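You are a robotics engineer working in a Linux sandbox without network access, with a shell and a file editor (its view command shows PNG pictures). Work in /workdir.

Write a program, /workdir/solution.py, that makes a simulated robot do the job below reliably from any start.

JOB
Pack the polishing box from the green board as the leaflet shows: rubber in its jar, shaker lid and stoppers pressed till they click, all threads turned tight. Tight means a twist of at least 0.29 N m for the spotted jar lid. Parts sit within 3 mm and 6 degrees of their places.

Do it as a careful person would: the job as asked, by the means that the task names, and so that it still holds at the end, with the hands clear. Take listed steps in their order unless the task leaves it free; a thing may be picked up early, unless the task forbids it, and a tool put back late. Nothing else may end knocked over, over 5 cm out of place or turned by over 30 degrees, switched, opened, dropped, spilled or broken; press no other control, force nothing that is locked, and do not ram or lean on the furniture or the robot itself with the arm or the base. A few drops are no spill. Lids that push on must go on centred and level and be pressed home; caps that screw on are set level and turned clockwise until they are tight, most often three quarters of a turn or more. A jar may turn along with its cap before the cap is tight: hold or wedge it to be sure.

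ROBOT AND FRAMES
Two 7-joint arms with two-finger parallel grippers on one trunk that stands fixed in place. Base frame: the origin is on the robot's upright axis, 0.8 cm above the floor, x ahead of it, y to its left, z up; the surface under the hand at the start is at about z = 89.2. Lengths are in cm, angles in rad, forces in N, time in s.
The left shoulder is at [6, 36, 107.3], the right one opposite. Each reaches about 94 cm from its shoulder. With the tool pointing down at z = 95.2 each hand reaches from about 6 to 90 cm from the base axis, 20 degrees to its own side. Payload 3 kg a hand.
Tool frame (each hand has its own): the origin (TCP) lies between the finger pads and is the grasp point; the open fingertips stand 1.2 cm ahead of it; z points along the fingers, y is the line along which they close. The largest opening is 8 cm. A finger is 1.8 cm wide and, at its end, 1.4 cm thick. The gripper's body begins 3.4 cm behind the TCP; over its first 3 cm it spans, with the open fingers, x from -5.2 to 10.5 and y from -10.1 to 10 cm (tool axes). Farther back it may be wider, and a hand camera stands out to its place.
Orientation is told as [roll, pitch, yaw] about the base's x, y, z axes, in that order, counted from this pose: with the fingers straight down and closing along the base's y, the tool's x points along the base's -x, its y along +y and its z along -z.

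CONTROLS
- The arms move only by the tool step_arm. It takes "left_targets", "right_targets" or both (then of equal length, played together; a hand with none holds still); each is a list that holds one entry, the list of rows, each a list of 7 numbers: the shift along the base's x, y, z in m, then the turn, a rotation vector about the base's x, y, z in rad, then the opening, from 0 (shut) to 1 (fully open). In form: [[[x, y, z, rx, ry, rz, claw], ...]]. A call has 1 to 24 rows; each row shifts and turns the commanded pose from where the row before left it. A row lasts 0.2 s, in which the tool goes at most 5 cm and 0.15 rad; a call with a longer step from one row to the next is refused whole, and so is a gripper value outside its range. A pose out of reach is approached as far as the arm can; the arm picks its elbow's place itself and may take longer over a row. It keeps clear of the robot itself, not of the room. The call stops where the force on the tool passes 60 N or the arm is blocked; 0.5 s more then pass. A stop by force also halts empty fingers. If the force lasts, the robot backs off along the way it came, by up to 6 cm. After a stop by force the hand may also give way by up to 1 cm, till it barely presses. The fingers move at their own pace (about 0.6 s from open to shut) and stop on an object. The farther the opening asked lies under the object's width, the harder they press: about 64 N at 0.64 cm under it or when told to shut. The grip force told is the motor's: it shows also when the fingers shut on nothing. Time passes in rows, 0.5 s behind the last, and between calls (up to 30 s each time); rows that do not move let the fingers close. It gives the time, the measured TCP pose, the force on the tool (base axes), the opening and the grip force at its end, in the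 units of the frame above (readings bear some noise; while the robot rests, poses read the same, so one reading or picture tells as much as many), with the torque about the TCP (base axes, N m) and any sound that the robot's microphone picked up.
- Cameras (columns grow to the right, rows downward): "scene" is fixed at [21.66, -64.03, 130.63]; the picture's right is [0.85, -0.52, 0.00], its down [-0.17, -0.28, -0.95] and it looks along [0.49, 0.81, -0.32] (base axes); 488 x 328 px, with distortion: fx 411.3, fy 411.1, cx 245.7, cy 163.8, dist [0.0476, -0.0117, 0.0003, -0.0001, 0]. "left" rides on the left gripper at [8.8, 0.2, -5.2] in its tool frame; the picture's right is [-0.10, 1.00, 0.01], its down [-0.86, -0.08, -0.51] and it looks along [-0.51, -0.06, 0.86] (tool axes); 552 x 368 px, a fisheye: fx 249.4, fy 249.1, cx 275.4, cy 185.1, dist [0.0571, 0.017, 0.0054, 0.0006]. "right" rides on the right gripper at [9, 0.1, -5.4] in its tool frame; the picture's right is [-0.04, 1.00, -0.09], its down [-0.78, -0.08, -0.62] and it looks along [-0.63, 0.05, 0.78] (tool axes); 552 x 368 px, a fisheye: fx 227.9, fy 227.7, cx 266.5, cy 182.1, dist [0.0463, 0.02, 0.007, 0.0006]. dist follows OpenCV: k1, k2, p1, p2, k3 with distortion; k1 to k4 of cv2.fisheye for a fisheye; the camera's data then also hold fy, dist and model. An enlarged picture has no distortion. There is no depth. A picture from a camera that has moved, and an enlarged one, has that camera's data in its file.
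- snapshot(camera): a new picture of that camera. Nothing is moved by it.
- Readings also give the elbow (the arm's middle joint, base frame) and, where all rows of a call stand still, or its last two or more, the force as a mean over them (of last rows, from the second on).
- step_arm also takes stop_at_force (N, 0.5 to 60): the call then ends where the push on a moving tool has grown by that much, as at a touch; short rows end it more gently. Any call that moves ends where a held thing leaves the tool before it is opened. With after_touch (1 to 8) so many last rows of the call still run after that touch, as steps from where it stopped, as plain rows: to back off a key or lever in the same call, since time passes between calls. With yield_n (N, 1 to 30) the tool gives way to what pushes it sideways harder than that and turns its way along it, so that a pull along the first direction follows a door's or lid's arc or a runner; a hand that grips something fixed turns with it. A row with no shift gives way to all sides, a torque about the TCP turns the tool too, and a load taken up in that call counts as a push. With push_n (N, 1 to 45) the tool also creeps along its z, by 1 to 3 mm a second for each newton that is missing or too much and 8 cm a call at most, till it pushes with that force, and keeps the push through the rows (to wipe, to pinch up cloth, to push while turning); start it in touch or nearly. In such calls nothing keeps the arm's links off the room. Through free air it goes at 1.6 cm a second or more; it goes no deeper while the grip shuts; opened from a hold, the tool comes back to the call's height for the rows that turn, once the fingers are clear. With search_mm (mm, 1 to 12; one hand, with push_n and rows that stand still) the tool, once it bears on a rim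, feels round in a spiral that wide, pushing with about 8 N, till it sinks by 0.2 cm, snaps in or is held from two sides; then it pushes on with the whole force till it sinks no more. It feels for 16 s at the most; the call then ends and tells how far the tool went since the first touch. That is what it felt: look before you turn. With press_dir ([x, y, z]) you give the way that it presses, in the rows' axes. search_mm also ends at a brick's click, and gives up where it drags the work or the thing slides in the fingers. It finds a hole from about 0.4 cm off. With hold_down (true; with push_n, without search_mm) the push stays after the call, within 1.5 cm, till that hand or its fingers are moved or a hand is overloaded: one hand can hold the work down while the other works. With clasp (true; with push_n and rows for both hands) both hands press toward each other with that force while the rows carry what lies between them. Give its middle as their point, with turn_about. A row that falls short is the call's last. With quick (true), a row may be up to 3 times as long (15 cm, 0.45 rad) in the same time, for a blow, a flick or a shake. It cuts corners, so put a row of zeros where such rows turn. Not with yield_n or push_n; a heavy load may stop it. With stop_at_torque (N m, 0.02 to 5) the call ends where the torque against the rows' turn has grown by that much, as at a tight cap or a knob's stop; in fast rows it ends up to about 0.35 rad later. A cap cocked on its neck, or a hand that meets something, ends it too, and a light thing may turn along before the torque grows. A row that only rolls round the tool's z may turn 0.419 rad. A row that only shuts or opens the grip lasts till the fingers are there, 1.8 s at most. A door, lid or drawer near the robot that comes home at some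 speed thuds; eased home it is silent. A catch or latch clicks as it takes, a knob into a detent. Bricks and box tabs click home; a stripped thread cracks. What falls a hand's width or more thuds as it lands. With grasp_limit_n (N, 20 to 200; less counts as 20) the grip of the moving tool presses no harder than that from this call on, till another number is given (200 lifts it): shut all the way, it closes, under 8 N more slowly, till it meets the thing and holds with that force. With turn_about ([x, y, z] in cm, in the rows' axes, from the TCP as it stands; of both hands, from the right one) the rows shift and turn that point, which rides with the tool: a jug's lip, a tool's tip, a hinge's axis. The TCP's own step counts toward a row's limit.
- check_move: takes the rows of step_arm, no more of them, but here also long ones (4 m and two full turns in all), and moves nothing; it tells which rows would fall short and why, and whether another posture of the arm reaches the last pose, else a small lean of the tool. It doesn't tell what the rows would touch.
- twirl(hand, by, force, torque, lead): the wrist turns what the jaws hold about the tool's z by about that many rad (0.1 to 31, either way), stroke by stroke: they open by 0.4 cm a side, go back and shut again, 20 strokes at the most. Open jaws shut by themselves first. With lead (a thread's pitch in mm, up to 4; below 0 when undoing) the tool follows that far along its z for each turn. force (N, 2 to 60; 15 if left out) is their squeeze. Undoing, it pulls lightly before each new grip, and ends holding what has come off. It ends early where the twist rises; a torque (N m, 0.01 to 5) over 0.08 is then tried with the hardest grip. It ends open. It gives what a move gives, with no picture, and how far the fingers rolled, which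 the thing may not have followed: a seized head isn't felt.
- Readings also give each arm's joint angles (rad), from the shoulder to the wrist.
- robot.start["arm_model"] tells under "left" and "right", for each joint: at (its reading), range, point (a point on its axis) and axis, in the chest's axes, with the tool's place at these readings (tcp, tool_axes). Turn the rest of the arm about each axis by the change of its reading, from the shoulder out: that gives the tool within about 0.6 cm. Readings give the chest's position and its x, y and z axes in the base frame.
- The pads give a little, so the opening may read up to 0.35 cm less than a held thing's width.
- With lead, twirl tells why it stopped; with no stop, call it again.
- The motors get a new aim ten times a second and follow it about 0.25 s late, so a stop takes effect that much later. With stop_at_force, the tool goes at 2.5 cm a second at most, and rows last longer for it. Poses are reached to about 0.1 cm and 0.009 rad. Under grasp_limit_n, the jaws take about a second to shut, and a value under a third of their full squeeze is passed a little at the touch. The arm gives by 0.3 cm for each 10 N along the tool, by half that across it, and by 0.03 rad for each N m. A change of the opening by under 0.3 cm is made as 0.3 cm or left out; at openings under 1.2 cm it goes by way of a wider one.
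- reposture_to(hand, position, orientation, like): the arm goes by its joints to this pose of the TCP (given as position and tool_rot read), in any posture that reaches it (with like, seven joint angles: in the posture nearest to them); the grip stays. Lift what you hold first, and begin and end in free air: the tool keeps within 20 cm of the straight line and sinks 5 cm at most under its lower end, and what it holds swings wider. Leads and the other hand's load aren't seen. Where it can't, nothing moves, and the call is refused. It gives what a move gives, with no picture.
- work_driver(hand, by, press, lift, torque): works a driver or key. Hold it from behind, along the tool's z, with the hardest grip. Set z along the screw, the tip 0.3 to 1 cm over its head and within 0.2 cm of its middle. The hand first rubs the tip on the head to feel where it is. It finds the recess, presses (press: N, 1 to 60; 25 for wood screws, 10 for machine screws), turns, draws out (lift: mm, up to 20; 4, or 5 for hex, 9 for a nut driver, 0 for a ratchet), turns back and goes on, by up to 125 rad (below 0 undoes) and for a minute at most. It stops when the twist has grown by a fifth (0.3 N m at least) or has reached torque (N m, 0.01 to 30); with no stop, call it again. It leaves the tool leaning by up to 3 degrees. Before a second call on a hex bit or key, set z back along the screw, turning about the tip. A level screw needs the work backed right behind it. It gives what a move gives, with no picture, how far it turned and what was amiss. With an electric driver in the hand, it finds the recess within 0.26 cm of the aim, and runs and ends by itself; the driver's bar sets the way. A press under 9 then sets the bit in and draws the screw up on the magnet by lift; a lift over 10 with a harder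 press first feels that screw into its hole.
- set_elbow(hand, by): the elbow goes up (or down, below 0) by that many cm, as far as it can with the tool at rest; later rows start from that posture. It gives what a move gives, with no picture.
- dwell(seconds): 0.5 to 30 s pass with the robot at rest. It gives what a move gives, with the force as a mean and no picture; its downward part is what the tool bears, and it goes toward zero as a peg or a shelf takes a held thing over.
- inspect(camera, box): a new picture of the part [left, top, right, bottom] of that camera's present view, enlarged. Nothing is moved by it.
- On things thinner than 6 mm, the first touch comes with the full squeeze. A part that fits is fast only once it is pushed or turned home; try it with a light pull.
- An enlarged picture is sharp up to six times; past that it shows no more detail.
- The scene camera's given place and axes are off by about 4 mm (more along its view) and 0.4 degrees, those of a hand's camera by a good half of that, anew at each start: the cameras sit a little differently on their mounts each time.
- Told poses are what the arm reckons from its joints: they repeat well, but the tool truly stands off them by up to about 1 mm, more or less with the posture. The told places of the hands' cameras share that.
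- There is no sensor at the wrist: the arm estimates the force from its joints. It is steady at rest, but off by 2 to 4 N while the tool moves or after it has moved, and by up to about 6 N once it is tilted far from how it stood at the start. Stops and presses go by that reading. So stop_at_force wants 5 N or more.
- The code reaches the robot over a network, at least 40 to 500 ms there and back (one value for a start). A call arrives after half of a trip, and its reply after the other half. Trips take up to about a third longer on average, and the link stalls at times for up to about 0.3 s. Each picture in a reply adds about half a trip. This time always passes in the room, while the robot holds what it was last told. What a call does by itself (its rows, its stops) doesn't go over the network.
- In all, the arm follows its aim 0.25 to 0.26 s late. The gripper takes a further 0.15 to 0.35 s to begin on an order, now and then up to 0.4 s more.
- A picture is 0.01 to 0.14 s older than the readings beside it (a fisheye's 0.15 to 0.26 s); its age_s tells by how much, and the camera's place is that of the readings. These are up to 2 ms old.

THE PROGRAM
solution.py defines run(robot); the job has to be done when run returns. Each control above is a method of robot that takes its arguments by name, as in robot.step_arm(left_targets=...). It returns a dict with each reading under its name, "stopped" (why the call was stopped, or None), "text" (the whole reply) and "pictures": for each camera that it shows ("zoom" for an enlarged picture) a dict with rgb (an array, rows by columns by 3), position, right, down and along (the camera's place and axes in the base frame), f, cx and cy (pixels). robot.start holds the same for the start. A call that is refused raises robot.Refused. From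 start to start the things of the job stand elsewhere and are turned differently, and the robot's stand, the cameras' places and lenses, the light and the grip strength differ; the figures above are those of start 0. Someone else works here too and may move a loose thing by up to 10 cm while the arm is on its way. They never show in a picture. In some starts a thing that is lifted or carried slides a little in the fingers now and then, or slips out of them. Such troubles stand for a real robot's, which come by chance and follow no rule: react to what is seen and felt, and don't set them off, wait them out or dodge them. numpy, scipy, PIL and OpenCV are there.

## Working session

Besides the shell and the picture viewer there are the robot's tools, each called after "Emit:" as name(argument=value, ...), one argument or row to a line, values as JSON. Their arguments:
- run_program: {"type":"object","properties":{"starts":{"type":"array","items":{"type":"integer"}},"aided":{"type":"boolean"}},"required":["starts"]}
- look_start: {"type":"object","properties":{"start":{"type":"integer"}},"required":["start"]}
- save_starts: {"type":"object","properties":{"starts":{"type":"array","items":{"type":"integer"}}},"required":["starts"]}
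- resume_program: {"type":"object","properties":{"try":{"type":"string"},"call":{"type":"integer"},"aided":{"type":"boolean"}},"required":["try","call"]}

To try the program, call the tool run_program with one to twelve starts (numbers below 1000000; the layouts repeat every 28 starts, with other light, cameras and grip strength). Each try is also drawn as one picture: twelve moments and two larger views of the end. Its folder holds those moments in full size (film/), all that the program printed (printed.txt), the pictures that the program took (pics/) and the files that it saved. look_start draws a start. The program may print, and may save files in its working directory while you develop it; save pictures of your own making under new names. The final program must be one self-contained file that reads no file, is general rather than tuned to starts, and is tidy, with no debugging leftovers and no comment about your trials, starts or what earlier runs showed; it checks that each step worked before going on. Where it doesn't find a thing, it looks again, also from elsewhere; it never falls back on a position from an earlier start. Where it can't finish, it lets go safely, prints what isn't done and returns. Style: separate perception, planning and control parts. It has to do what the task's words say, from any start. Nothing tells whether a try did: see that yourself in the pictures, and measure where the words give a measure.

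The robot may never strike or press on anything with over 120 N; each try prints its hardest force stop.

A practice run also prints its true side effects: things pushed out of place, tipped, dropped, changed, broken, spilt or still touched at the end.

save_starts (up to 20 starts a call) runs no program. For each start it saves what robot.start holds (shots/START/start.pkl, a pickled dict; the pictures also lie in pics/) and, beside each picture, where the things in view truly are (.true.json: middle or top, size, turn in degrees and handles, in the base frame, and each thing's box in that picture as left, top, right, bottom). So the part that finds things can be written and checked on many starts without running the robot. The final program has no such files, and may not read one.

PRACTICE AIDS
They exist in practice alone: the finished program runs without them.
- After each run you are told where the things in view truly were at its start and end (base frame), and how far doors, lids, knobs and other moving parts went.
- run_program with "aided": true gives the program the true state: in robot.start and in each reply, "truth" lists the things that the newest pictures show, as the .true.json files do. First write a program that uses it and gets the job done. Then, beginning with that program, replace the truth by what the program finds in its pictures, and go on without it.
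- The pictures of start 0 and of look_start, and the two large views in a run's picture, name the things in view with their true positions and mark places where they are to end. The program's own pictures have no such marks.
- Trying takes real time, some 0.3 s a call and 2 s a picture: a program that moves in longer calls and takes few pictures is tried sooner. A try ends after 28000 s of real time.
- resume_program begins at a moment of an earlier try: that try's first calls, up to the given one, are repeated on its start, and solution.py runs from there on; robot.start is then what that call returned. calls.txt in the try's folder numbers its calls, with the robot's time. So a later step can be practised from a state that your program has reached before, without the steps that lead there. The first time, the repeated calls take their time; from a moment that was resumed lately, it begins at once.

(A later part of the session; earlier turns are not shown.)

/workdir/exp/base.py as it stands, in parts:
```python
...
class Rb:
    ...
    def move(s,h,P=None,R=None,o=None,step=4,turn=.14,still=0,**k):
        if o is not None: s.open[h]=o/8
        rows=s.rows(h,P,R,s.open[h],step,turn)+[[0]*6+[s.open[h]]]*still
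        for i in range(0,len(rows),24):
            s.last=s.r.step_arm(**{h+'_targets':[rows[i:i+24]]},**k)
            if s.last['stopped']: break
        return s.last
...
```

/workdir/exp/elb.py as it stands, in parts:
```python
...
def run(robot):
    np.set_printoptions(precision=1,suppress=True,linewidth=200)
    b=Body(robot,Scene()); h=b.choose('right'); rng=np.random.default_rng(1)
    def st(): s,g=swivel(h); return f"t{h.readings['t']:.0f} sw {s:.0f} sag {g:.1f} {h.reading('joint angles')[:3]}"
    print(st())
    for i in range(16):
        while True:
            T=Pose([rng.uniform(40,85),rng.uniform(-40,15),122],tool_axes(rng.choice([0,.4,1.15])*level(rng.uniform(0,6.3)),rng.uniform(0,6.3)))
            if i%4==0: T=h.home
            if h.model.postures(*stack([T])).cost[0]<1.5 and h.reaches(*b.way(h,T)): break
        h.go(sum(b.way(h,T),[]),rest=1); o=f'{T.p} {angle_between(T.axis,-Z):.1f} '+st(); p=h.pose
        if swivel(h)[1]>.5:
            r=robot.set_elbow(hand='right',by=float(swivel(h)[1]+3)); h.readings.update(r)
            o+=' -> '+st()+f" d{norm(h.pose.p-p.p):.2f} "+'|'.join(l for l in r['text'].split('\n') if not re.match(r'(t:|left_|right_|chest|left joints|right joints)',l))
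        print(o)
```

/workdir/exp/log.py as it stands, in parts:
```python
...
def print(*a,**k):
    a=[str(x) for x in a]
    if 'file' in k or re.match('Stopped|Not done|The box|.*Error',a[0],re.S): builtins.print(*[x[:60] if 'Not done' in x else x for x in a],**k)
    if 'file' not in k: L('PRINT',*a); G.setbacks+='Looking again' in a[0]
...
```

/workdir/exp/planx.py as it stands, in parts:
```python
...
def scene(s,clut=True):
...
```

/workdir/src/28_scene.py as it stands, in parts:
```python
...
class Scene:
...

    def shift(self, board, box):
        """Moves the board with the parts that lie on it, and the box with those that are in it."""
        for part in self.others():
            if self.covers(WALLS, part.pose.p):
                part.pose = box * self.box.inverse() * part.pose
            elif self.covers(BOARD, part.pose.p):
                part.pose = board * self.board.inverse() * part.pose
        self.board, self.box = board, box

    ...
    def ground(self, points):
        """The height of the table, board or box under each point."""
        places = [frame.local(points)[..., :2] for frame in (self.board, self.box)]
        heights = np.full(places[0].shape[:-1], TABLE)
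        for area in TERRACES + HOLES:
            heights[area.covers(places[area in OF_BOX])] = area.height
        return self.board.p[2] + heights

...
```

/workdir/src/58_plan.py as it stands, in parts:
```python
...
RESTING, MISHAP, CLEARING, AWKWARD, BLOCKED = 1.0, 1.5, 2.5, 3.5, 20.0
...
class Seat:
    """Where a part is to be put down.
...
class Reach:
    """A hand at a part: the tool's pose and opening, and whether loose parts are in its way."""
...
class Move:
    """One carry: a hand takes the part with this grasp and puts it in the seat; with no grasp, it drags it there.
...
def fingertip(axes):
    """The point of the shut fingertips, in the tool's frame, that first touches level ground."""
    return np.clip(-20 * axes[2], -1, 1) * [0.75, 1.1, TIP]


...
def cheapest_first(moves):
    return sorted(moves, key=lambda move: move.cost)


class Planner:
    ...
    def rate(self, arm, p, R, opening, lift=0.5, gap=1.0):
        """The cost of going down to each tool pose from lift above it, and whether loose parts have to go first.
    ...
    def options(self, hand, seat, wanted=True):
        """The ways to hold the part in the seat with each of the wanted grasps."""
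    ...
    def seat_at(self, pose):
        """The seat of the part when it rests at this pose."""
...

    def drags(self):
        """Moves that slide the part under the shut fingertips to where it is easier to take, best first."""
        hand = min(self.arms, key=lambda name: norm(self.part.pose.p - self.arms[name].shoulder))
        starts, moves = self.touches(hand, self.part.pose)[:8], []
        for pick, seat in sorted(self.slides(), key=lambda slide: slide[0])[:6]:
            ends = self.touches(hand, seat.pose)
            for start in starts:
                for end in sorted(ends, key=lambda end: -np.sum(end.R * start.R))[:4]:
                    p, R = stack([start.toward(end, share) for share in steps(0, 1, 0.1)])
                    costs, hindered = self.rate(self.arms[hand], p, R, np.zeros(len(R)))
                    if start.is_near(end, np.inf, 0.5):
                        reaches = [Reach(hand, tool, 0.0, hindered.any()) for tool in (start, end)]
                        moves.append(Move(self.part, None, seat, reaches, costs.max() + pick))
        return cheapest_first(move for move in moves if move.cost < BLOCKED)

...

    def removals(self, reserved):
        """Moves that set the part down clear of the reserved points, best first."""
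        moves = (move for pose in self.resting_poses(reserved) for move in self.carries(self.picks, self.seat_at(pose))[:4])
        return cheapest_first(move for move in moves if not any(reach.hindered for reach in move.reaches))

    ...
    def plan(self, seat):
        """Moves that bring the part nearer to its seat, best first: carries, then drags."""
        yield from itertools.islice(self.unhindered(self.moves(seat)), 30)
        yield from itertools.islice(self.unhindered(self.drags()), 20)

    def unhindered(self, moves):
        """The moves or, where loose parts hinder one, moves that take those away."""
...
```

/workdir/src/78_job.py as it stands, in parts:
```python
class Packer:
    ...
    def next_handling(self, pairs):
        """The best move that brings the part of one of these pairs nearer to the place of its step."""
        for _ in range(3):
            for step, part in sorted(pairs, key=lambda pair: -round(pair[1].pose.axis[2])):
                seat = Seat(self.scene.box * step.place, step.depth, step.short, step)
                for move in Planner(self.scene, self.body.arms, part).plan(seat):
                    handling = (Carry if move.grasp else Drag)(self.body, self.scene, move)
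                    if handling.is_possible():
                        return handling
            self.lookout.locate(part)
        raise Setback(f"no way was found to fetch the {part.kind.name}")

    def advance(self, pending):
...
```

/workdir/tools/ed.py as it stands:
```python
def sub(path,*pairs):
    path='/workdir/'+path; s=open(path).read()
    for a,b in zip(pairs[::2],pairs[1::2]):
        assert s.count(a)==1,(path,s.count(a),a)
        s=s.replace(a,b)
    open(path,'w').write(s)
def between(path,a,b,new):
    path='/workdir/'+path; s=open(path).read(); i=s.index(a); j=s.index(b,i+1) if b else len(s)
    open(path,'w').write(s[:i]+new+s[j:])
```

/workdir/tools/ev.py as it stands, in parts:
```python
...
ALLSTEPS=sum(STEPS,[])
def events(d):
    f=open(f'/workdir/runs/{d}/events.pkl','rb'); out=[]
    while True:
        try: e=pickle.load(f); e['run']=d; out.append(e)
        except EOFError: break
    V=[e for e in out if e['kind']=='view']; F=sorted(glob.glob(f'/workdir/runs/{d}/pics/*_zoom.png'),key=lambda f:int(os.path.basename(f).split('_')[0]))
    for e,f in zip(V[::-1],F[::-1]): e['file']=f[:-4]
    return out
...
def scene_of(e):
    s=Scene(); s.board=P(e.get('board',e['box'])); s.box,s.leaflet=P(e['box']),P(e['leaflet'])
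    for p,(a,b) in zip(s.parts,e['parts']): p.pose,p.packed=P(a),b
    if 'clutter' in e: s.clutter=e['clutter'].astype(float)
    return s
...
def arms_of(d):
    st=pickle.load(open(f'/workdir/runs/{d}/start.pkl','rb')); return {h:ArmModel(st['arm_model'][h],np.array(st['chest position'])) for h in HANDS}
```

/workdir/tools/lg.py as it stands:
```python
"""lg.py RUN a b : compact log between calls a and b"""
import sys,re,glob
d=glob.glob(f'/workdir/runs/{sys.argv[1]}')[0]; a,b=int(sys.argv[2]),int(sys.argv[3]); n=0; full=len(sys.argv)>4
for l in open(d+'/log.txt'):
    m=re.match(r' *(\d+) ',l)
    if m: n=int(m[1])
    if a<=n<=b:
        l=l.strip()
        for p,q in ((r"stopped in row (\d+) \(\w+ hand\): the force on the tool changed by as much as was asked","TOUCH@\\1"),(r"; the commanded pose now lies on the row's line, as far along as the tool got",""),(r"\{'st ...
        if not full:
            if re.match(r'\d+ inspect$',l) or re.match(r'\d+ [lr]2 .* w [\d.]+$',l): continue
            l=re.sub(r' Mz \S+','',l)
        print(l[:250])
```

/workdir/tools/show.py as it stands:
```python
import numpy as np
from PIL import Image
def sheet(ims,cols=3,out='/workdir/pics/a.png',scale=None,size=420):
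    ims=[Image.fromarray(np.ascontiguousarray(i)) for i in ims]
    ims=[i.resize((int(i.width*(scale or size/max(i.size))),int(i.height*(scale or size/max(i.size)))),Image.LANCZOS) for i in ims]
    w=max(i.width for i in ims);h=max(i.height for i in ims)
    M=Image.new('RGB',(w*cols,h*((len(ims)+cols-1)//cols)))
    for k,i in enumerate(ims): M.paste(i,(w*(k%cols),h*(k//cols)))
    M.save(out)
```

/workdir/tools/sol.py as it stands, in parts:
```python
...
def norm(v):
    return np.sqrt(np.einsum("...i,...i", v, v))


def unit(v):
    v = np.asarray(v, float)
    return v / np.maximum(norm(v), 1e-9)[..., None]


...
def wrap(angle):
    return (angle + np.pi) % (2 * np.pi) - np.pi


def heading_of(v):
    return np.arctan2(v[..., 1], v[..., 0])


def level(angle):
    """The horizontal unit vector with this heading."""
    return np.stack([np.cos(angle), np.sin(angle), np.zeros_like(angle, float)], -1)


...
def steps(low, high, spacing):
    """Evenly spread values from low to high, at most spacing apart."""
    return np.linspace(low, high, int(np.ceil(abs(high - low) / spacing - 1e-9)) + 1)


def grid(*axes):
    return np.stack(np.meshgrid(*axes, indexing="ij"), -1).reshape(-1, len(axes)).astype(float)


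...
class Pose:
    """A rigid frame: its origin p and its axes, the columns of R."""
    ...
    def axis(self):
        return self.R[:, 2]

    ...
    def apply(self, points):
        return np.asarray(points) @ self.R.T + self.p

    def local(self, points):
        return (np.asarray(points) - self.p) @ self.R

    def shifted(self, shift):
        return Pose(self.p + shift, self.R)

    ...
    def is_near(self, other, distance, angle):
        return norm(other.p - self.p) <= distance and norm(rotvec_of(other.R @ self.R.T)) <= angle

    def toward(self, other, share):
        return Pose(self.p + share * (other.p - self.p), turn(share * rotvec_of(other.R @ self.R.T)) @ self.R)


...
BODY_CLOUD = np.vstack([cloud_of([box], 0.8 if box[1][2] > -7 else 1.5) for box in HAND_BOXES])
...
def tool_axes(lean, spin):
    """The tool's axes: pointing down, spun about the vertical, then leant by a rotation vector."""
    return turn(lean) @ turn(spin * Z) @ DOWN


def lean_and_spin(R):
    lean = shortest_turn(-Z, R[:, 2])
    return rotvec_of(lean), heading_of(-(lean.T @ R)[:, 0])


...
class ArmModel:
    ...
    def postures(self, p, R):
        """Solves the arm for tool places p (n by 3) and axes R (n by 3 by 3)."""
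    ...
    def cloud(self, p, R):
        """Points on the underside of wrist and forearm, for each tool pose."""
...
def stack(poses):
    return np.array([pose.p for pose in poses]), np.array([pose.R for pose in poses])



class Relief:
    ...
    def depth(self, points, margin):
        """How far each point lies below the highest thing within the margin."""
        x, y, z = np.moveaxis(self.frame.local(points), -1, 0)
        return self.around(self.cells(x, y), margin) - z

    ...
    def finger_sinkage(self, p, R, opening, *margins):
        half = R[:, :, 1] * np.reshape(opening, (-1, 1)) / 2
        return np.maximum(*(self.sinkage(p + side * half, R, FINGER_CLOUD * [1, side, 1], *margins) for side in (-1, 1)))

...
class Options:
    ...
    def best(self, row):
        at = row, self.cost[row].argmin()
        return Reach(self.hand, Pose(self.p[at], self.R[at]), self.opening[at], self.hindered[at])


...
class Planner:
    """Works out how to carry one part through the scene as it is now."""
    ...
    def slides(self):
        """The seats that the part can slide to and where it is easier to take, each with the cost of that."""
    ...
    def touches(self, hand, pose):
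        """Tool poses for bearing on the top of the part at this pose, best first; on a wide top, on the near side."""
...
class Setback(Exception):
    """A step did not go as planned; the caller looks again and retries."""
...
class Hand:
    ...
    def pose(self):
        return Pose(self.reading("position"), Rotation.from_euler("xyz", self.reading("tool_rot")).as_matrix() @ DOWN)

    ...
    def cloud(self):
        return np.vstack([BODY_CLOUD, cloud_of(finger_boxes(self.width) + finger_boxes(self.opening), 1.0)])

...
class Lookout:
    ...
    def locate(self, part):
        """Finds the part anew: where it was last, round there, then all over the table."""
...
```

View /workdir/pics/a.png

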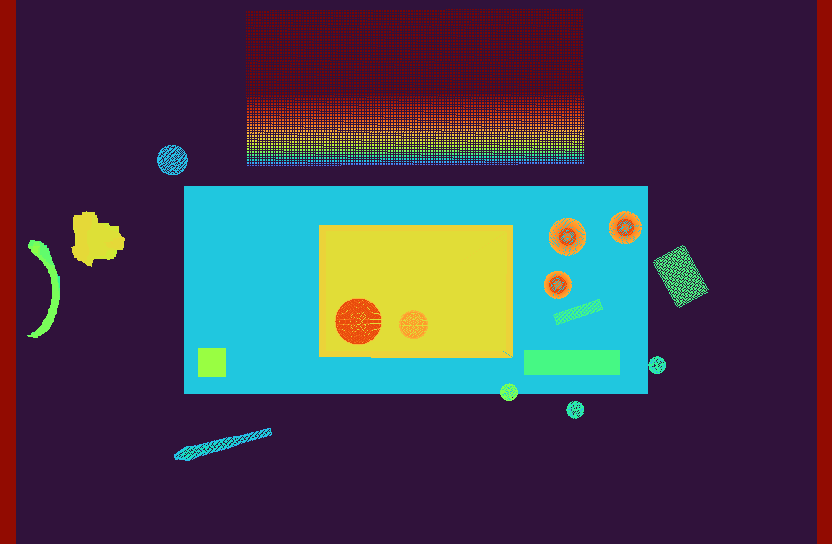

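```bash
cd /workdir && cat > exp/why6.py <<'EOF'
from ev import *
d=sys.argv[1]; E=[e for e in events(d) if e['kind']=='advance']; e=E[-1] if len(sys.argv)<4 else [e for e in E if e['n']==int(sys.argv[3])][-1]; sc=scene_of(e); ARMS=arms_of(d)
part=sc.parts[int(sys.argv[2])]; pose=part.pose
def info(self,arm,T,o):
    S=stack([T]); r=self.relief
    def worst(pts,m): d=r.depth(pts,m); return f'{d.max():.2f}@{sc.board.local(pts[d.argmax()]).round(0)}'
    l,s=lean_and_spin(T.R); out=heading_of(T.p-arm.shoulder)
    return f'lean {norm(l):.2f} aside {wrap(heading_of(T.axis)-out):.2f} spin {wrap(s-out):.2f} spare {arm.postures(*S).spare[0]:.2f} fing {r.finger_sinkage(*S,o,.125)[0,0]:.2f} body {worst(T.apply(BODY_CLOUD),.5)} link {worst(arm.cloud(*S)[0],1)}'
for drop in ((),('jar','spotted jar lid','rubber')):
    for p in sc.parts:
        if p.kind.name in drop and p is not part: p.pose=None
    self=Planner(sc,ARMS,part); pk=min(self.picks,key=lambda p:p.cost.min()); arm=ARMS[pk.hand]
    print('drop',drop)
    for row in pk.cost.min(1).argsort()[:4]: b=pk.best(row); print('  pick',pk.cost[row].min().round(2),info(self,arm,b.tool,b.opening))
    T=self.touches(pk.hand,pose); print('  touches',len(T))
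    for t in T[:3]: print('  ',info(self,arm,t,0))
    print([(round(c,1),(sc.board.R.T@(s.pose.p-pose.p))[:2]) for c,s in self.slides()])
EOF
./py exp/why6.py 025_start15 8
```

```text
drop ()
  pick 21.15 lean 0.72 aside -0.18 spin 2.95 spare -0.09 fing 0.07 body 0.19@[-38.   9.   4.] link -3.72@[-11.  -4.  13.]
  pick 21.3 lean 0.72 aside -0.14 spin 2.96 spare 0.26 fing 0.18 body 0.40@[-37.   8.   4.] link -3.48@[-12.  -2.   8.]
  pick 21.31 lean 0.75 aside -0.05 spin 2.98 spare -0.06 fing 0.19 body 0.45@[-38.   9.   4.] link -1.99@[-10.  -4.  12.]
  pick 21.35 lean 0.72 aside -0.21 spin 2.94 spare 0.05 fing 0.21 body 0.53@[-38.   9.   3.] link -4.14@[-12.  -1.   9.]
  touches 6
   lean 0.75 aside 0.19 spin 3.00 spare 0.70 fing -0.93 body -0.45@[-20.  17.   3.] link -0.95@[-13.  -4.   6.]
   lean 0.70 aside -0.01 spin 2.79 spare 0.24 fing -0.94 body -0.60@[-20.  12.   1.] link -5.85@[-12.  -6.  11.]
   lean 0.70 aside 0.09 spin 2.90 spare 0.28 fing -0.94 body -0.58@[-40.  10.   5.] link -2.79@[-13.  -2.   8.]
[(np.float64(2.7), array([-1.42, -5.83]))]
drop ('jar', 'spotted jar lid', 'rubber')
  pick 21.12 lean 0.72 aside -0.18 spin 2.95 spare -0.07 fing 0.05 body 0.13@[-38.   8.   4.] link -3.91@[-12.  -1.   9.]
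  pick 21.29 lean 0.74 aside -0.07 spin 2.97 spare -0.09 fing 0.17 body 0.43@[-39.   9.   4.] link -2.36@[-12.  -2.   7.]
  pick 21.31 lean 0.72 aside 0.00 spin 3.10 spare 0.12 fing 0.19 body 0.47@[-37.   8.   4.] link -1.95@[-13.  -4.   7.]
  pick 21.65 lean 0.75 aside -0.24 spin 2.96 spare -0.04 fing 0.33 body 1.05@[-38.   9.   3.] link -4.03@[-13.  -1.   9.]
  touches 6
   lean 0.75 aside 0.19 spin 3.00 spare 0.70 fing -0.93 body -0.45@[-20.  17.   3.] link -0.95@[-13.  -4.   6.]
   lean 0.70 aside -0.01 spin 2.79 spare 0.24 fing -0.94 body -0.60@[-20.  12.   1.] link -5.85@[-12.  -6.  11.]
   lean 0.70 aside 0.09 spin 2.90 spare 0.28 fing -0.94 body -0.58@[-40.  10.   5.] link -2.79@[-13.  -2.   8.]
[(np.float64(2.1), array([-1.42, -5.83])), (np.float64(2.3), array([ 3.89, -0.95]))]
```

```bash
cd /workdir && sed -i "s/^for drop in .*/for drop in eval(os.environ.get('D','0,1,1')):/; s/^    for p in sc.parts:$/    sc.clutter-=drop*Z/; /if p.kind.name in drop/d" exp/why6.py && D=1,1 ./py exp/why6.py 025_start15 8; D=0, ./py exp/why6.py 025_start16 3 201; D=0, ./py exp/why6.py 023_start16 3;  ./py tools/lg.py 025_start16 212 216 full
```

```text
drop 1
  pick 20.99 lean 0.74 aside -0.09 spin 3.04 spare -0.08 fing -0.10 body -0.03@[-25.  10.   0.] link -2.57@[-10.  -4.  12.]
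  pick 21.13 lean 0.72 aside -0.04 spin 3.14 spare 0.00 fing 0.07 body 0.17@[-18.  19.   5.] link 0.25@[-11.  -4.   9.]
  pick 21.19 lean 0.76 aside -0.20 spin 2.99 spare -0.01 fing 0.11 body 0.25@[-29.  10.  -0.] link -3.45@[-11.  -4.  13.]
  pick 21.31 lean 0.76 aside -0.15 spin 2.99 spare -0.06 fing 0.20 body 0.43@[-26.  10.  -0.] link -2.68@[-11.  -4.  12.]
  touches 12
   lean 0.75 aside 0.09 spin 3.00 spare 0.84 fing -0.94 body -0.68@[-27.   9.   1.] link -1.55@[-13.  -3.   7.]
   lean 0.70 aside 0.09 spin 3.00 spare 0.36 fing -0.95 body -0.82@[-40.   9.   4.] link -2.73@[-13.  -3.   8.]
   lean 0.70 aside 0.09 spin 2.90 spare 0.28 fing -0.94 body -0.63@[-20.  13.   1.] link -2.79@[-13.  -2.   8.]
[(np.float64(2.1), array([-2.88, -5.26])), (np.float64(2.7), array([-1.42, -5.83])), (np.float64(4.2), array([ 1.75, -0.96])), (np.float64(2.9), array([ 3.89, -0.95]))]
drop 1
  pick 20.96 lean 0.73 aside -0.10 spin 3.10 spare -0.09 fing -0.05 body -0.13@[-29.   9.   0.] link -2.87@[-10.  -4.  13.]
  pick 21.01 lean 0.72 aside -0.04 spin 3.10 spare -0.05 fing -0.01 body -0.02@[-39.   9.   2.] link -2.37@[-13.  -2.   7.]
  pick 21.09 lean 0.74 aside -0.04 spin 3.12 spare -0.09 fing 0.02 body 0.12@[-29.   9.  -0.] link -1.80@[-10.  -4.  11.]
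  pick 21.26 lean 0.98 aside -0.53 spin 2.60 spare -0.05 fing -0.15 body 0.41@[-30.   9.  -2.] link -3.31@[-27.  -8.   6.]
  touches 30
   lean 0.70 aside 0.09 spin 3.00 spare 0.36 fing -0.95 body -1.04@[-27.   9.   1.] link -2.73@[-13.  -3.   8.]
   lean 0.75 aside 0.09 spin 3.10 spare 0.91 fing -0.96 body -0.72@[-26.   9.   1.] link -1.49@[-13.  -3.   6.]
   lean 0.75 aside 0.09 spin 3.00 spare 0.84 fing -0.94 body -0.68@[-27.   9.   1.] link -1.55@[-13.  -3.   7.]
[(np.float64(2.4), array([-1.92, -3.51])), (np.float64(1.8), array([-2.88, -5.26])), (np.float64(2.7), array([-1.42, -5.83])), (np.float64(4.0), array([ 1.04, -1.71])), (np.float64(3.1), array([ 1.45, -1.38])), (np.float64(3.3), array([ 1.75, -0.96])), (np.float64(2.9), array([ 3.89, -0.95]))]
drop 0
  pick 21.14 lean 0.75 aside -0.05 spin 3.02 spare 0.04 fing 0.07 body 0.07@[-27.   9.  -0.] link 5.90@[-27.  -8.   7.]
  pick 21.24 lean 0.72 aside -0.04 spin 3.03 spare 0.31 fing 0.07 body 0.35@[-39.  10.   4.] link 5.31@[-27.  -8.   7.]
  pick 21.48 lean 0.73 aside -0.02 spin 3.06 spare 0.14 fing 0.21 body 0.77@[-38.  10.   3.] link 5.81@[-27.  -8.   7.]
  pick 21.52 lean 0.72 aside 0.02 spin 3.08 spare 0.28 fing 0.23 body 0.83@[-39.   9.   4.] link 5.61@[-25.  -8.   7.]
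  touches 95
   lean 0.60 aside 0.09 spin -0.32 spare 0.13 fing -1.23 body -0.83@[-31.   3.  -0.] link 1.09@[-26.  -7.  11.]
   lean 0.60 aside -0.01 spin -0.43 spare 0.09 fing -1.23 body -0.84@[-32.   3.  -0.] link -0.05@[-26.  -7.  11.]
   lean 0.70 aside 0.29 spin 3.03 spare 1.07 fing -1.09 body -0.56@[-20.  11.   1.] link 4.07@[-25.  -9.   8.]
[(np.float64(3.8), array([-2.85, -2.8 ])), (np.float64(2.8), array([ 2.  , -0.02])), (np.float64(1.9), array([ 4.  , -0.03])), (np.float64(6.3), array([ 6.  , -0.05]))]
drop 0
  pick 21.11 lean 0.72 aside -0.01 spin 3.05 spare 0.03 fing 0.05 body 0.13@[-38.   9.   4.] link 5.31@[-26.  -8.   7.]
  pick 21.28 lean 0.72 aside 0.05 spin 3.11 spare 0.27 fing 0.04 body 0.42@[-37.   9.   4.] link 5.52@[-25.  -8.   7.]
  pick 21.31 lean 0.72 aside -0.13 spin 2.95 spare -0.04 fing 0.18 body 0.45@[-40.  10.   4.] link 4.34@[-27.  -8.   7.]
  pick 21.4 lean 0.72 aside 0.04 spin 3.10 spare 0.38 fing 0.24 body 0.62@[-37.   9.   4.] link 5.68@[-25.  -8.   7.]
  touches 99
   lean 0.60 aside 0.09 spin -0.32 spare 0.19 fing -1.23 body -0.83@[-31.   2.  -0.] link 1.80@[-26.  -8.  11.]
   lean 0.60 aside -0.01 spin -0.43 spare 0.16 fing -1.23 body -0.84@[-32.   2.  -0.] link 0.38@[-26.  -8.  11.]
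   lean 0.60 aside -0.01 spin -0.32 spare 0.22 fing -1.25 body -0.65@[-31.   2.  -1.] link 0.42@[-26.  -8.  11.]
[(np.float64(3.7), array([-2.83, -2.82])), (np.float64(2.7), array([ 2., -0.])), (np.float64(1.9), array([ 4.  , -0.01])), (np.float64(6.3), array([ 6.  , -0.01]))]
212 r8 [89.02,-1.53,94.09] [-0.32,0.51,2.64] F [0,-3,0] Mz 0.12 w 0 sf TOUCH@7 SW-34 ez110 q[0.2,1.3,0.5,0.7,-0.8,0.8,-2]
213 r10 [86.9,-4.48,93.44] [-0.32,0.52,2.64] F [-1,-1,2] Mz 0.13 w 0 {push_n: np.float64(8.4)} the right forearm leant on something,up to 15 N jar@[61.6,-12,97.7] y164 t0 rubber@[61.6,-12.2,97.4] y-130 t0 spotted jar lid@[89.4,-2.5,93.4] y106 t47 SW-
214 r2 [87,-4.97,93.79] [-0.3,0.53,2.64] F [0,-2,-4] Mz 0.11 w 0  the right forearm leant on something,up to 15 N spotted jar lid@[90.2,-2.8,91.6] y97 t0 SW-25 ez117 q[0.1,1,0.4,1.1,-0.9,0.6,-1.9]
215 r8 [86.94,-4.92,108.2] [-0.3,0.53,2.64] F [0,-2,-3] Mz -0.06 w 0   SW-27 ez121 q[0.1,0.9,0.5,1,-0.8,0.9,-2]
< run spotted jar lid: [90.48,-1.29,91.64] tilt 0 err [0.28,1.51,0.04] tt 0
```

```bash
cd /workdir && grep -h -B1 "set_elbow" runs/025_start{16,9,10}/log.txt | grep -o "set_elbow\|SW.*ez[0-9]*\|q\[[^,]*,[^,]*,[^,]*,[^,]*" | sed 's/q\[.*,/q/' | tr '\n' ' ' | sed 's/set_elbow/→/g; s/ez[0-9]* //g' | cut -c1-1500; echo; cat exp/elb.py | head -30; cat runs/021*/printed.txt | head -30 | cut -c1-200
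```

```text
SW34 q 2.2 → SW15 q 2.2 SW26 q 1.3 → SW19 q 1.3 SW31 q 2.3 → SW15 q 2.3 → SW13 q 2.2 SW24 q 2.3 → SW14 q 2.3 SW52 q 2.3 → SW20 q 2.3 SW34 q 1.0 → SW21 q 1.0 SW36 q 2.6 → SW18 q 2.6 SW23 q 2.3 → SW13 q 2.3 SW48 q 2.2 → SW18 q 2.3 SW44 q 2.2 → SW18 q 2.3 SW32 q 1.1 → SW17 q 1.1 SW32 q 2.3 → SW15 q 2.3 SW28 q 2.3 → SW13 q 2.3 SW-31 q 2.3 → SW-15 q 2.3 SW-33 q 1.3 → SW-15 q 1.3 SW-29 q 2.3 → SW-16 q 2.3 SW36 q 1.1 → SW8 q 1.1 

def swivel(h):
    a=h.model; w=a.postures(*stack([h.pose])).wrist[0]-a.shoulder; el=h.reading('elbow')-a.shoulder; u=unit(w); el-=u*(el@u); up=unit(Z-u*u[2])
    return np.degrees(np.arctan2(el@np.cross(up,u),el@up)), (norm(el)*up-el)[2]
def run(robot):
    np.set_printoptions(precision=1,suppress=True,linewidth=200)
    b=Body(robot,Scene()); h=b.choose('right'); rng=np.random.default_rng(1)
    def st(): s,g=swivel(h); return f"t{h.readings['t']:.0f} sw {s:.0f} sag {g:.1f} {h.reading('joint angles')[:3]}"
    print(st())
    for i in range(16):
        while True:
            T=Pose([rng.uniform(40,85),rng.uniform(-40,15),122],tool_axes(rng.choice([0,.4,1.15])*level(rng.uniform(0,6.3)),rng.uniform(0,6.3)))
            if i%4==0: T=h.home
            if h.model.postures(*stack([T])).cost[0]<1.5 and h.reaches(*b.way(h,T)): break
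        h.go(sum(b.way(h,T),[]),rest=1); o=f'{T.p} {angle_between(T.axis,-Z):.1f} '+st(); p=h.pose
        if swivel(h)[1]>.5:
            r=robot.set_elbow(hand='right',by=float(swivel(h)[1]+3)); h.readings.update(r)
            o+=' -> '+st()+f" d{norm(h.pose.p-p.p):.2f} "+'|'.join(l for l in r['text'].split('\n') if not re.match(r'(t:|left_|right_|chest|left joints|right joints)',l))
        print(o)
t3 sw -1 sag 0.0 [0.1 0.1 0.1]
[ 38.  -52.  122.3] 0.0 t8 sw -14 sag 0.5 [-0.1 -0.7 -0.3]
[ 59.    5.5 122. ] 0.0 t15 sw -1 sag 0.0 [0.7 0.4 0. ]
[ 53.6 -15.1 122. ] 0.4 t19 sw 0 sag 0.0 [ 0.4 -0.  -0.1]
[ 49.2 -25.6 122. ] 0.0 t22 sw -6 sag 0.1 [ 0.5 -0.4 -0.2]
[ 38.  -52.  122.3] 0.0 t31 sw -5 sag 0.1 [-0.3 -0.6 -0.1]
[ 52.5 -31.2 122. ] 0.0 t34 sw 3 sag 0.0 [-0.1 -0.3  0.1]
[ 68.1   2.7 122. ] 1.1 t39 sw -17 sag 0.5 [0.5 0.6 0.5]
[ 48.6 -35.5 122. ] 0.0 t44 sw 3 sag 0.0 [-0.1 -0.4  0.1]
[ 38.  -52.  122.3] 0.0 t48 sw -15 sag 0.6 [-0.1 -0.7 -0.3] -> t49 sw -13 sag 0.4 [-0.1 -0.7 -0.2] d0.00 right hand out of reach, approached as far as the arm can: row 1
[ 51.    2.3 122. ] 1.1 t56 sw 16 sag 0.9 [-0.1 -0.3  0.8] -> t59 sw 16 sag 0.9 [-0.1 -0.3  0.8] d0.00 right hand out of reach, approached as far as the arm can: row 1
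[ 77.1 -31.  122. ] 0.0 t64 sw 1 sag 0.0 [ 0.1  0.7 -0. ]
[ 71.1 -30.2 122. ] 0.4 t67 sw -0 sag 0.0 [-0.   0.3  0. ]
[ 38.  -52.  122.3] 0.0 t72 sw -4 sag 0.1 [-0.3 -0.6 -0.1]
[ 76.5 -21.2 122. ] 0.4 t78 sw -13 sag 0.1 [0.2 0.7 0.3]
[ 58.9  -3.4 122. ] 0.4 t85 sw -3 sag 0.0 [0.5 0.2 0.2]
[ 44.9 -28.8 122. ] 0.4 t93 sw -2 sag 0.0 [ 0.3 -0.3 -0.1]
```

```bash
cd /workdir && cat > /tmp/e1.py <<'EOF'
from ed import *
between('src/58_plan.py','    def drags(self):','    def removals(self, reserved):','''    def drags(self, inset):
        """Moves that slide the part under the shut fingertips to where it is easier to take, best first."""
        hand = min(self.arms, key=lambda name: norm(self.part.pose.p - self.arms[name].shoulder))
        starts, moves = self.touches(hand, self.part.pose, inset)[:8], []
        for pick, seat in self.slides[:6] if starts else []:
            ends = self.touches(hand, seat.pose, inset)
            for start in starts:
                for end in sorted(ends, key=lambda end: -np.sum(end.R * start.R))[:4]:
                    p, R = stack([start.toward(end, share) for share in steps(0, 1, 0.1)])
                    costs, hindered = self.rate(self.arms[hand], p, R, np.zeros(len(R)))
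                    if start.is_near(end, np.inf, 0.5):
                        reaches = [Reach(hand, tool, 0.0, hindered.any()) for tool in (start, end)]
                        moves.append(Move(self.part, None, seat, reaches, costs.max() + pick))
        return cheapest_first(move for move in moves if move.cost < BLOCKED)

    @cached_property
    def slides(self):
        """The seats that the part can slide to and where it is easier to take, each after its cost; best first."""
        pose, present, slides = self.part.pose, min(BLOCKED, *(pick.cost.min() for pick in self.picks)), []
        skin = pose.apply(self.part.kind.shape.skin[::7])
        outward = unit((skin - pose.p) * [1, 1, 0])
        for heading, length in grid(np.arange(36) * np.pi / 18, (2, 3.5, 6)):
            way = steps(0, length, 0.5)[1:, None] * level(heading)
            seat = self.seat_at(pose.shifted(way[-1]))
            grazes = [self.relief.depth(swept, 0).max() > 0.2 or np.ptp(self.scene.ground(swept)) > 0.05
                      for swept in (skin + margin * outward + way[:, None] for margin in (-0.3, 0, 0.3))]
            if not grazes[0]:
                pick = min(self.options(hand, seat).cost.min() for hand in self.arms)
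                slides += [(pick + 0.1 * length + 1.5 * sum(grazes), seat)] * bool(pick < present - 0.5)
        return sorted(slides, key=lambda slide: slide[0])

    def touches(self, hand, pose, inset):
        """Tool poses for bearing on the top of the part at this pose, best first.

        A wide top is touched on the near side, but inset by so many times its height lest it tips.
        """
        arm, shape = self.arms[hand], self.part.kind.shape
        outward = heading_of(pose.p - arm.shoulder)
        top = np.r_[pose.p[:2], pose.apply(shape.skin)[:, 2].max()]
        if isinstance(shape, Lathe) and pose.axis[2] > 0.9:
            top -= max(shape.radius - inset * shape.height, 0) * level(outward)
        R = np.array([tool_axes(lean * level(outward - np.pi / 2 + aside), spin) for lean, aside, spin in
                      grid(steps(0, 0.9, 0.05), steps(-0.9, 0.9, 0.1), np.arange(60) * np.pi / 30)])
        p = top - [axes @ fingertip(axes) for axes in R]
        costs = self.rate(arm, p, R, np.zeros(len(R)))[0]
        return [Pose(p[i], R[i]) for i in costs.argsort() if costs[i] < BLOCKED]

''')
sub('src/58_plan.py','''        yield from itertools.islice(self.unhindered(self.drags()), 20)''','''        for inset in (1.4, 1.0, 0.7):
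            yield from itertools.islice(self.unhindered(self.drags(inset)), 12)''')
sub('src/28_scene.py','''    def shift(self, board, box):''','''    def trim_clutter(self, point):
        """Gives up a centimetre of the room that is kept above the clutter round this point."""
        self.clutter[norm(self.clutter - point) < 20] -= Z

    def shift(self, board, box):''')
sub('src/78_job.py','''            self.lookout.locate(part)
        raise Setback(f"no way''','''            self.lookout.locate(part)
            self.scene.trim_clutter(part.pose.p)
        raise Setback(f"no way''')
EOF
./py /tmp/e1.py; ./py tools/build.py exp/log.py; cat > exp/why7.py <<'EOF'
from ev import *
import time
for a in sys.argv[1:]:
    d,i,n=a.split(':'); e=[e for e in events(d) if e['kind']=='advance' and e['n']==int(n)][-1]; sc=scene_of(e); ARMS=arms_of(d); part=sc.parts[int(i)]
    step=[s for s in ALLSTEPS if s.kind is part.kind][0]
    for k in range(3):
        t=time.time(); m=next(Planner(sc,ARMS,part).plan(Seat(sc.box*step.place,step.depth,step.short,step)),None)
        print(a,k,m and (m.part.kind.name,'drag' if not m.grasp else '',round(m.cost,1),sc.board.R.T@(m.seat.pose.p-m.part.pose.p),norm((m.reaches[0].tool.apply(fingertip(m.reaches[0].tool.R))-part.pose.p)[:2]).round(2)),int(time.time()-t))
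        if m: break
        sc.trim_clutter(part.pose.p)
EOF
./py exp/why7.py 025_start15:8:246 025_start15:8:219 & ./py exp/why7.py 025_start16:3:201 023_start16:3:155; wait;  ./py tools/lg.py 025_start1 271 345 | grep -v "^[0-9]* [lr][0-9]* .* w [0-9.]* *\(SW.*\)\?$" | grep -v "advance\|sighted\|regard" | cut -c1-220
```

```text
025_start15:8:246 0 ('shaker lid', 'drag', np.float64(6.4), array([-2.41, -5.49,  0.  ]), np.float64(0.31)) 13
025_start15:8:219 0 ('brush', '', np.float64(2.8), array([  1.51, -10.15,  -6.59]), np.float64(25.68)) 15
025_start16:3:201 0 ('spotted jar lid', 'drag', np.float64(5.7), array([ 3.5 , -0.03,  0.  ]), np.float64(0.84)) 20
023_start16:3:155 0 ('spotted jar lid', 'drag', np.float64(7.2), array([ 3.5, -0. ,  0. ]), np.float64(0.84)) 20
< locate polish bottle: [48.07,11.37,94.01] tilt 0 err [-0.03,0.07,0.01] tt 0
> run shellac stick: [51.5,-14.58,90.96] tilt 90 err [-0.1,0.02,0.06] tt 90 left leans [38,-53] w 1.3 at [-1.23,0,3.21] cost 9 to [59.77,-10.35,94.92] SEAT
277 set_elbow [50.71,-17.62,94.07] SW19 ez121 q[0.8,0.9,0.4,1.1,-0.8,1.7,-0.7]
! take the shellac stick has shifted
! run the shellac stick has shifted
PRINT Planning anew: the shellac stick has shifted.
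> run oil bottle: [59.55,-19.34,95.22] tilt 0 err [-0.05,-0.04,0.12] tt 0 right leans [0,0] w 2.06 at [0,0,4.9] cost 0.8 to [51.7,19.66,94.02] rest
286 r15 [59.71,-19.4,100.11] [0,0,1.04] F [-1,2,-1] w 4.34 sf
287 r3 [59.71,-19.39,100.03] [0,0,1.04] F [0,2,-1] w 1.99 {grasp_limit_n: 45}  oil bottle@[59.7,-19.4,95.2] y-46 t0
< take oil bottle: [59.63,-19.32,95.22] tilt 0 err [-0.07,0.08,0.02] tt 0
288 r12 [59.68,-19.38,108.11] [0,0,1.04] F [0,0,-2] w 1.96   oil bottle@[59.7,-19.3,103.2] y-46 t1
289 r23 [51.85,19.52,101.32] [0,-0.01,1.75] F [0,1,-1] w 1.93   oil bottle@[51.8,19.6,96.4] y-12 t0
291 r5 [51.69,19.68,99.85] [0,0,1.75] F [0,0,0] w 1.93   oil bottle@[51.7,19.7,94.9] y-12 t0
> lower [51.71,19.63,98.91]
294 r15 [51.74,19.61,98.81] [0,0,1.75] F [0,0,0] w 1.93 sf TOUCH@10 oil bottle@[51.8,19.7,94] y-12 t0
< lower True left -0.10
< run oil bottle: [51.7,19.66,94.02] tilt 0 err [-0.1,-0.04,0.02] tt 0
> locate oil bottle: [51.7,19.66,94.02] tilt 0 err [-0.1,-0.04,0.02] tt 0
< locate oil bottle: [51.78,19.7,94.02] tilt 0 err [-0.02,0,0.02] tt 0
> run shellac stick: [51.6,-14.71,90.97] tilt 90 err [0,-0.11,0.07] tt 90 left leans [0,0,45,-45] w 1.3 at [-1.3,0,3] cost 6.9 to [32.71,-23.33,89.77] rest
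! take the shellac stick has shifted
! run the shellac stick has shifted
PRINT Planning anew: the shellac stick has shifted.
> run shellac stick: [51.63,-14.64,90.96] tilt 90 err [0.03,-0.04,0.06] tt 90 right leans [15,15,45,-45] w 1.3 at [1.29,0,2.91] cost 7.2 to [50.19,-33.25,89.77] rest
! take the shellac stick has shifted
! run the shellac stick has shifted
PRINT Planning anew: the shellac stick has shifted.
> run shellac stick: [51.61,-14.59,90.96] tilt 90 err [0.01,0.01,0.06] tt 90 right leans [-35,53] w 1.3 at [1.23,0,3.21] cost 6.7 to [59.77,-10.35,94.92] SEAT
327 r11 [50.77,-17.54,93.24] [-0.04,-0.61,1.17] F [0,1,0] w 1.93 sf TOUCH@4
! take the shellac stick was missed
! run the shellac stick was missed
PRINT Looking again: the shellac stick was missed.
< follow_box [63.55,-0.82,90.32] true [63.5,-0.9,92.7] board [63.72,-0.92,90.32] true [63.7,-0.9,90.9]
> locate shellac stick: [51.71,-14.59,90.95] tilt 90 err [0.11,0.01,0.05] tt 90
< locate shellac stick: [51.58,-14.58,90.95] tilt 90 err [-0.02,0.02,0.05] tt 90
> run shellac stick: [51.58,-14.58,90.95] tilt 90 err [-0.02,0.02,0.05] tt 90 right leans [15,15,45,-45] w 1.3 at [1.29,0,2.91] cost 7.3 to [50.31,-33.27,89.77] rest
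```

```bash
cd /workdir && cat > tools/lq.sh <<'EOF'
#!/bin/bash
/workdir/py /workdir/tools/lg.py "$@" | grep -v "^[0-9]* [lr][0-9]* .* w [0-9.]* *\(SW.*\)\?$" | grep -v "advance\|sighted\|^! \|set_elbow" | cut -c1-220
EOF
chmod +x tools/lq.sh; tools/lq.sh 025_start9 260 292 | grep -v regard; echo; tools/lq.sh 025_start10 286 305; echo; tools/lq.sh 025_start16 30 165 | grep -v "^[a-z ]*: \["
```

```text
< shows_down True [0.9,0.18]
< confirm shaker: [54.24,-18.41,96.97] tilt 0 err [0.04,-0.01,-0.03] tt 0
> run shaker lid: [88.25,-0.78,91.51] tilt 0 err [-0.15,-0.08,0.01] tt 0 left leans [-30,-30] w 3.7 at [-0.17,0,1.17] cost 4.7 to [54.24,-18.41,99.17] SEAT
267 l2 [87.86,-0.8,94.45] [0,-0.52,-0.53] F [1,1,1] w 7.17  left hand out of reach,approached as far as the arm can: row 1 (row 1: the arm is stretched; short by 0.4 cm and 0 rad) SW53 ez108 q[0.4,1.3,0.2,0.5,-0.1,0.9,-0
270 l11 [87.86,-0.8,94.45] [0,-0.52,-0.53] F [1,1,1] w 7.17 sf left hand out of reach,approached as far as the arm can: row 1 (row 1: the arm is stretched; short by 0.5 cm and 0 rad) SW53 ez108 q[0.4,1.3,0.2,0.5,-0.1,0.9
PRINT Looking again: the shaker lid was missed.
< follow_box [57.71,-20.76,92.17] true [57.8,-20.7,94.7] board [57.77,-20.76,92.17] true [57.9,-20.7,92.9]
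> locate shaker lid: [88.34,-0.75,91.48] tilt 0 err [-0.06,-0.05,-0.02] tt 0
< locate shaker lid: [88.29,-0.77,91.48] tilt 0 err [-0.11,-0.07,-0.02] tt 0
> run shaker lid: [88.29,-0.77,91.48] tilt 0 err [-0.11,-0.07,-0.02] tt 0 left leans [32,30] w 3.7 at [0.17,0,1.17] cost 4.4 to [54.22,-18.4,99.17] SEAT

< locate polish bottle: [78.62,41.27,95.83] tilt 0 err [0.02,-0.03,0.03] tt 0
> run shellac stick: [63.51,3.37,91.58] tilt 90 err [0.01,0.07,-0.02] tt 90 left leans [0,0,-23,68] w 1.3 at [1.3,0,3] cost 6.1 to [47.18,-9.28,90.4] rest
290 l8 [65.98,5.17,94.67] [0,0,-2.52] F [0,0,-2] w 4.27   shellac stick@[72.4,2.3,91.6] y113 t90
PRINT Looking again: the shellac stick is not where it was.
< follow_box [69.28,22.29,90.95] true [69.2,22.2,93.4] board [69.41,22.27,90.95] true [69.4,22.2,91.6]
> locate shellac stick: [63.53,3.39,91.58] tilt 90 err [-8.87,1.09,-0.02] tt 90
< locate shellac stick: [72.46,2.28,91.57] tilt 90 err [0.06,-0.02,-0.03] tt 90
> run shellac stick: [72.46,2.28,91.57] tilt 90 err [0.06,-0.02,-0.03] tt 90 left leans [-22,68] w 1.3 at [1.27,0,1.93] cost 4.1 to [68.42,12.12,95.55] SEAT

> locate stopper: [87.44,8.91,92.01] tilt 0 err [45.94,30.51,0.01] tt 180
< locate stopper: [41.52,-21.65,91.99] tilt 180 err [0.02,-0.05,-0.01] tt 180
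< survey box [61.73,-19.42,92.12] -119.9 true [([61.8,-19.4,94.6],-120)] clutter 5522
> run jar: [76.52,-9.17,95.52] tilt 0 err [-0.08,-0.07,0.02] tt 0 right leans [0,0] w 5 at [0,0,3.55] cost 0.9 to [62.02,-11.28,97.72] SEAT
141 r6 [76.52,-9.15,101.39] [-0.01,0,1.22] F [0,-2,0] w 7.99   jar@[76.2,-2.6,95.5] y63 t0
PRINT Looking again: the jar is not where it was.
< follow_box [61.73,-19.4,92.12] true [61.8,-19.4,94.6] board [61.89,-19.53,92.12] true [61.9,-19.5,92.8]
> locate jar: [76.44,-9.1,95.52] tilt 0 err [0.24,-6.5,0.02] tt 0
< locate jar: [76.2,-2.59,95.51] tilt 0 err [0,0.01,0.01] tt 0
> run jar: [76.2,-2.59,95.51] tilt 0 err [0,0.01,0.01] tt 0 right leans [-7,-8] w 5 at [-0.05,0,3.55] cost 1 to [61.97,-11.27,97.72] SEAT
164 r12 [76.15,-2.68,99.05] [0,-0.13,0.52] F [0,-3,0] w 8 sf
165 r3 [76.14,-2.67,99.04] [0,-0.13,0.52] F [0,-3,0] w 4.97 {grasp_limit_n: 45}
< take jar: [76.19,-2.6,95.49] tilt 0 err [-0.01,0,-0.01] tt 0
```

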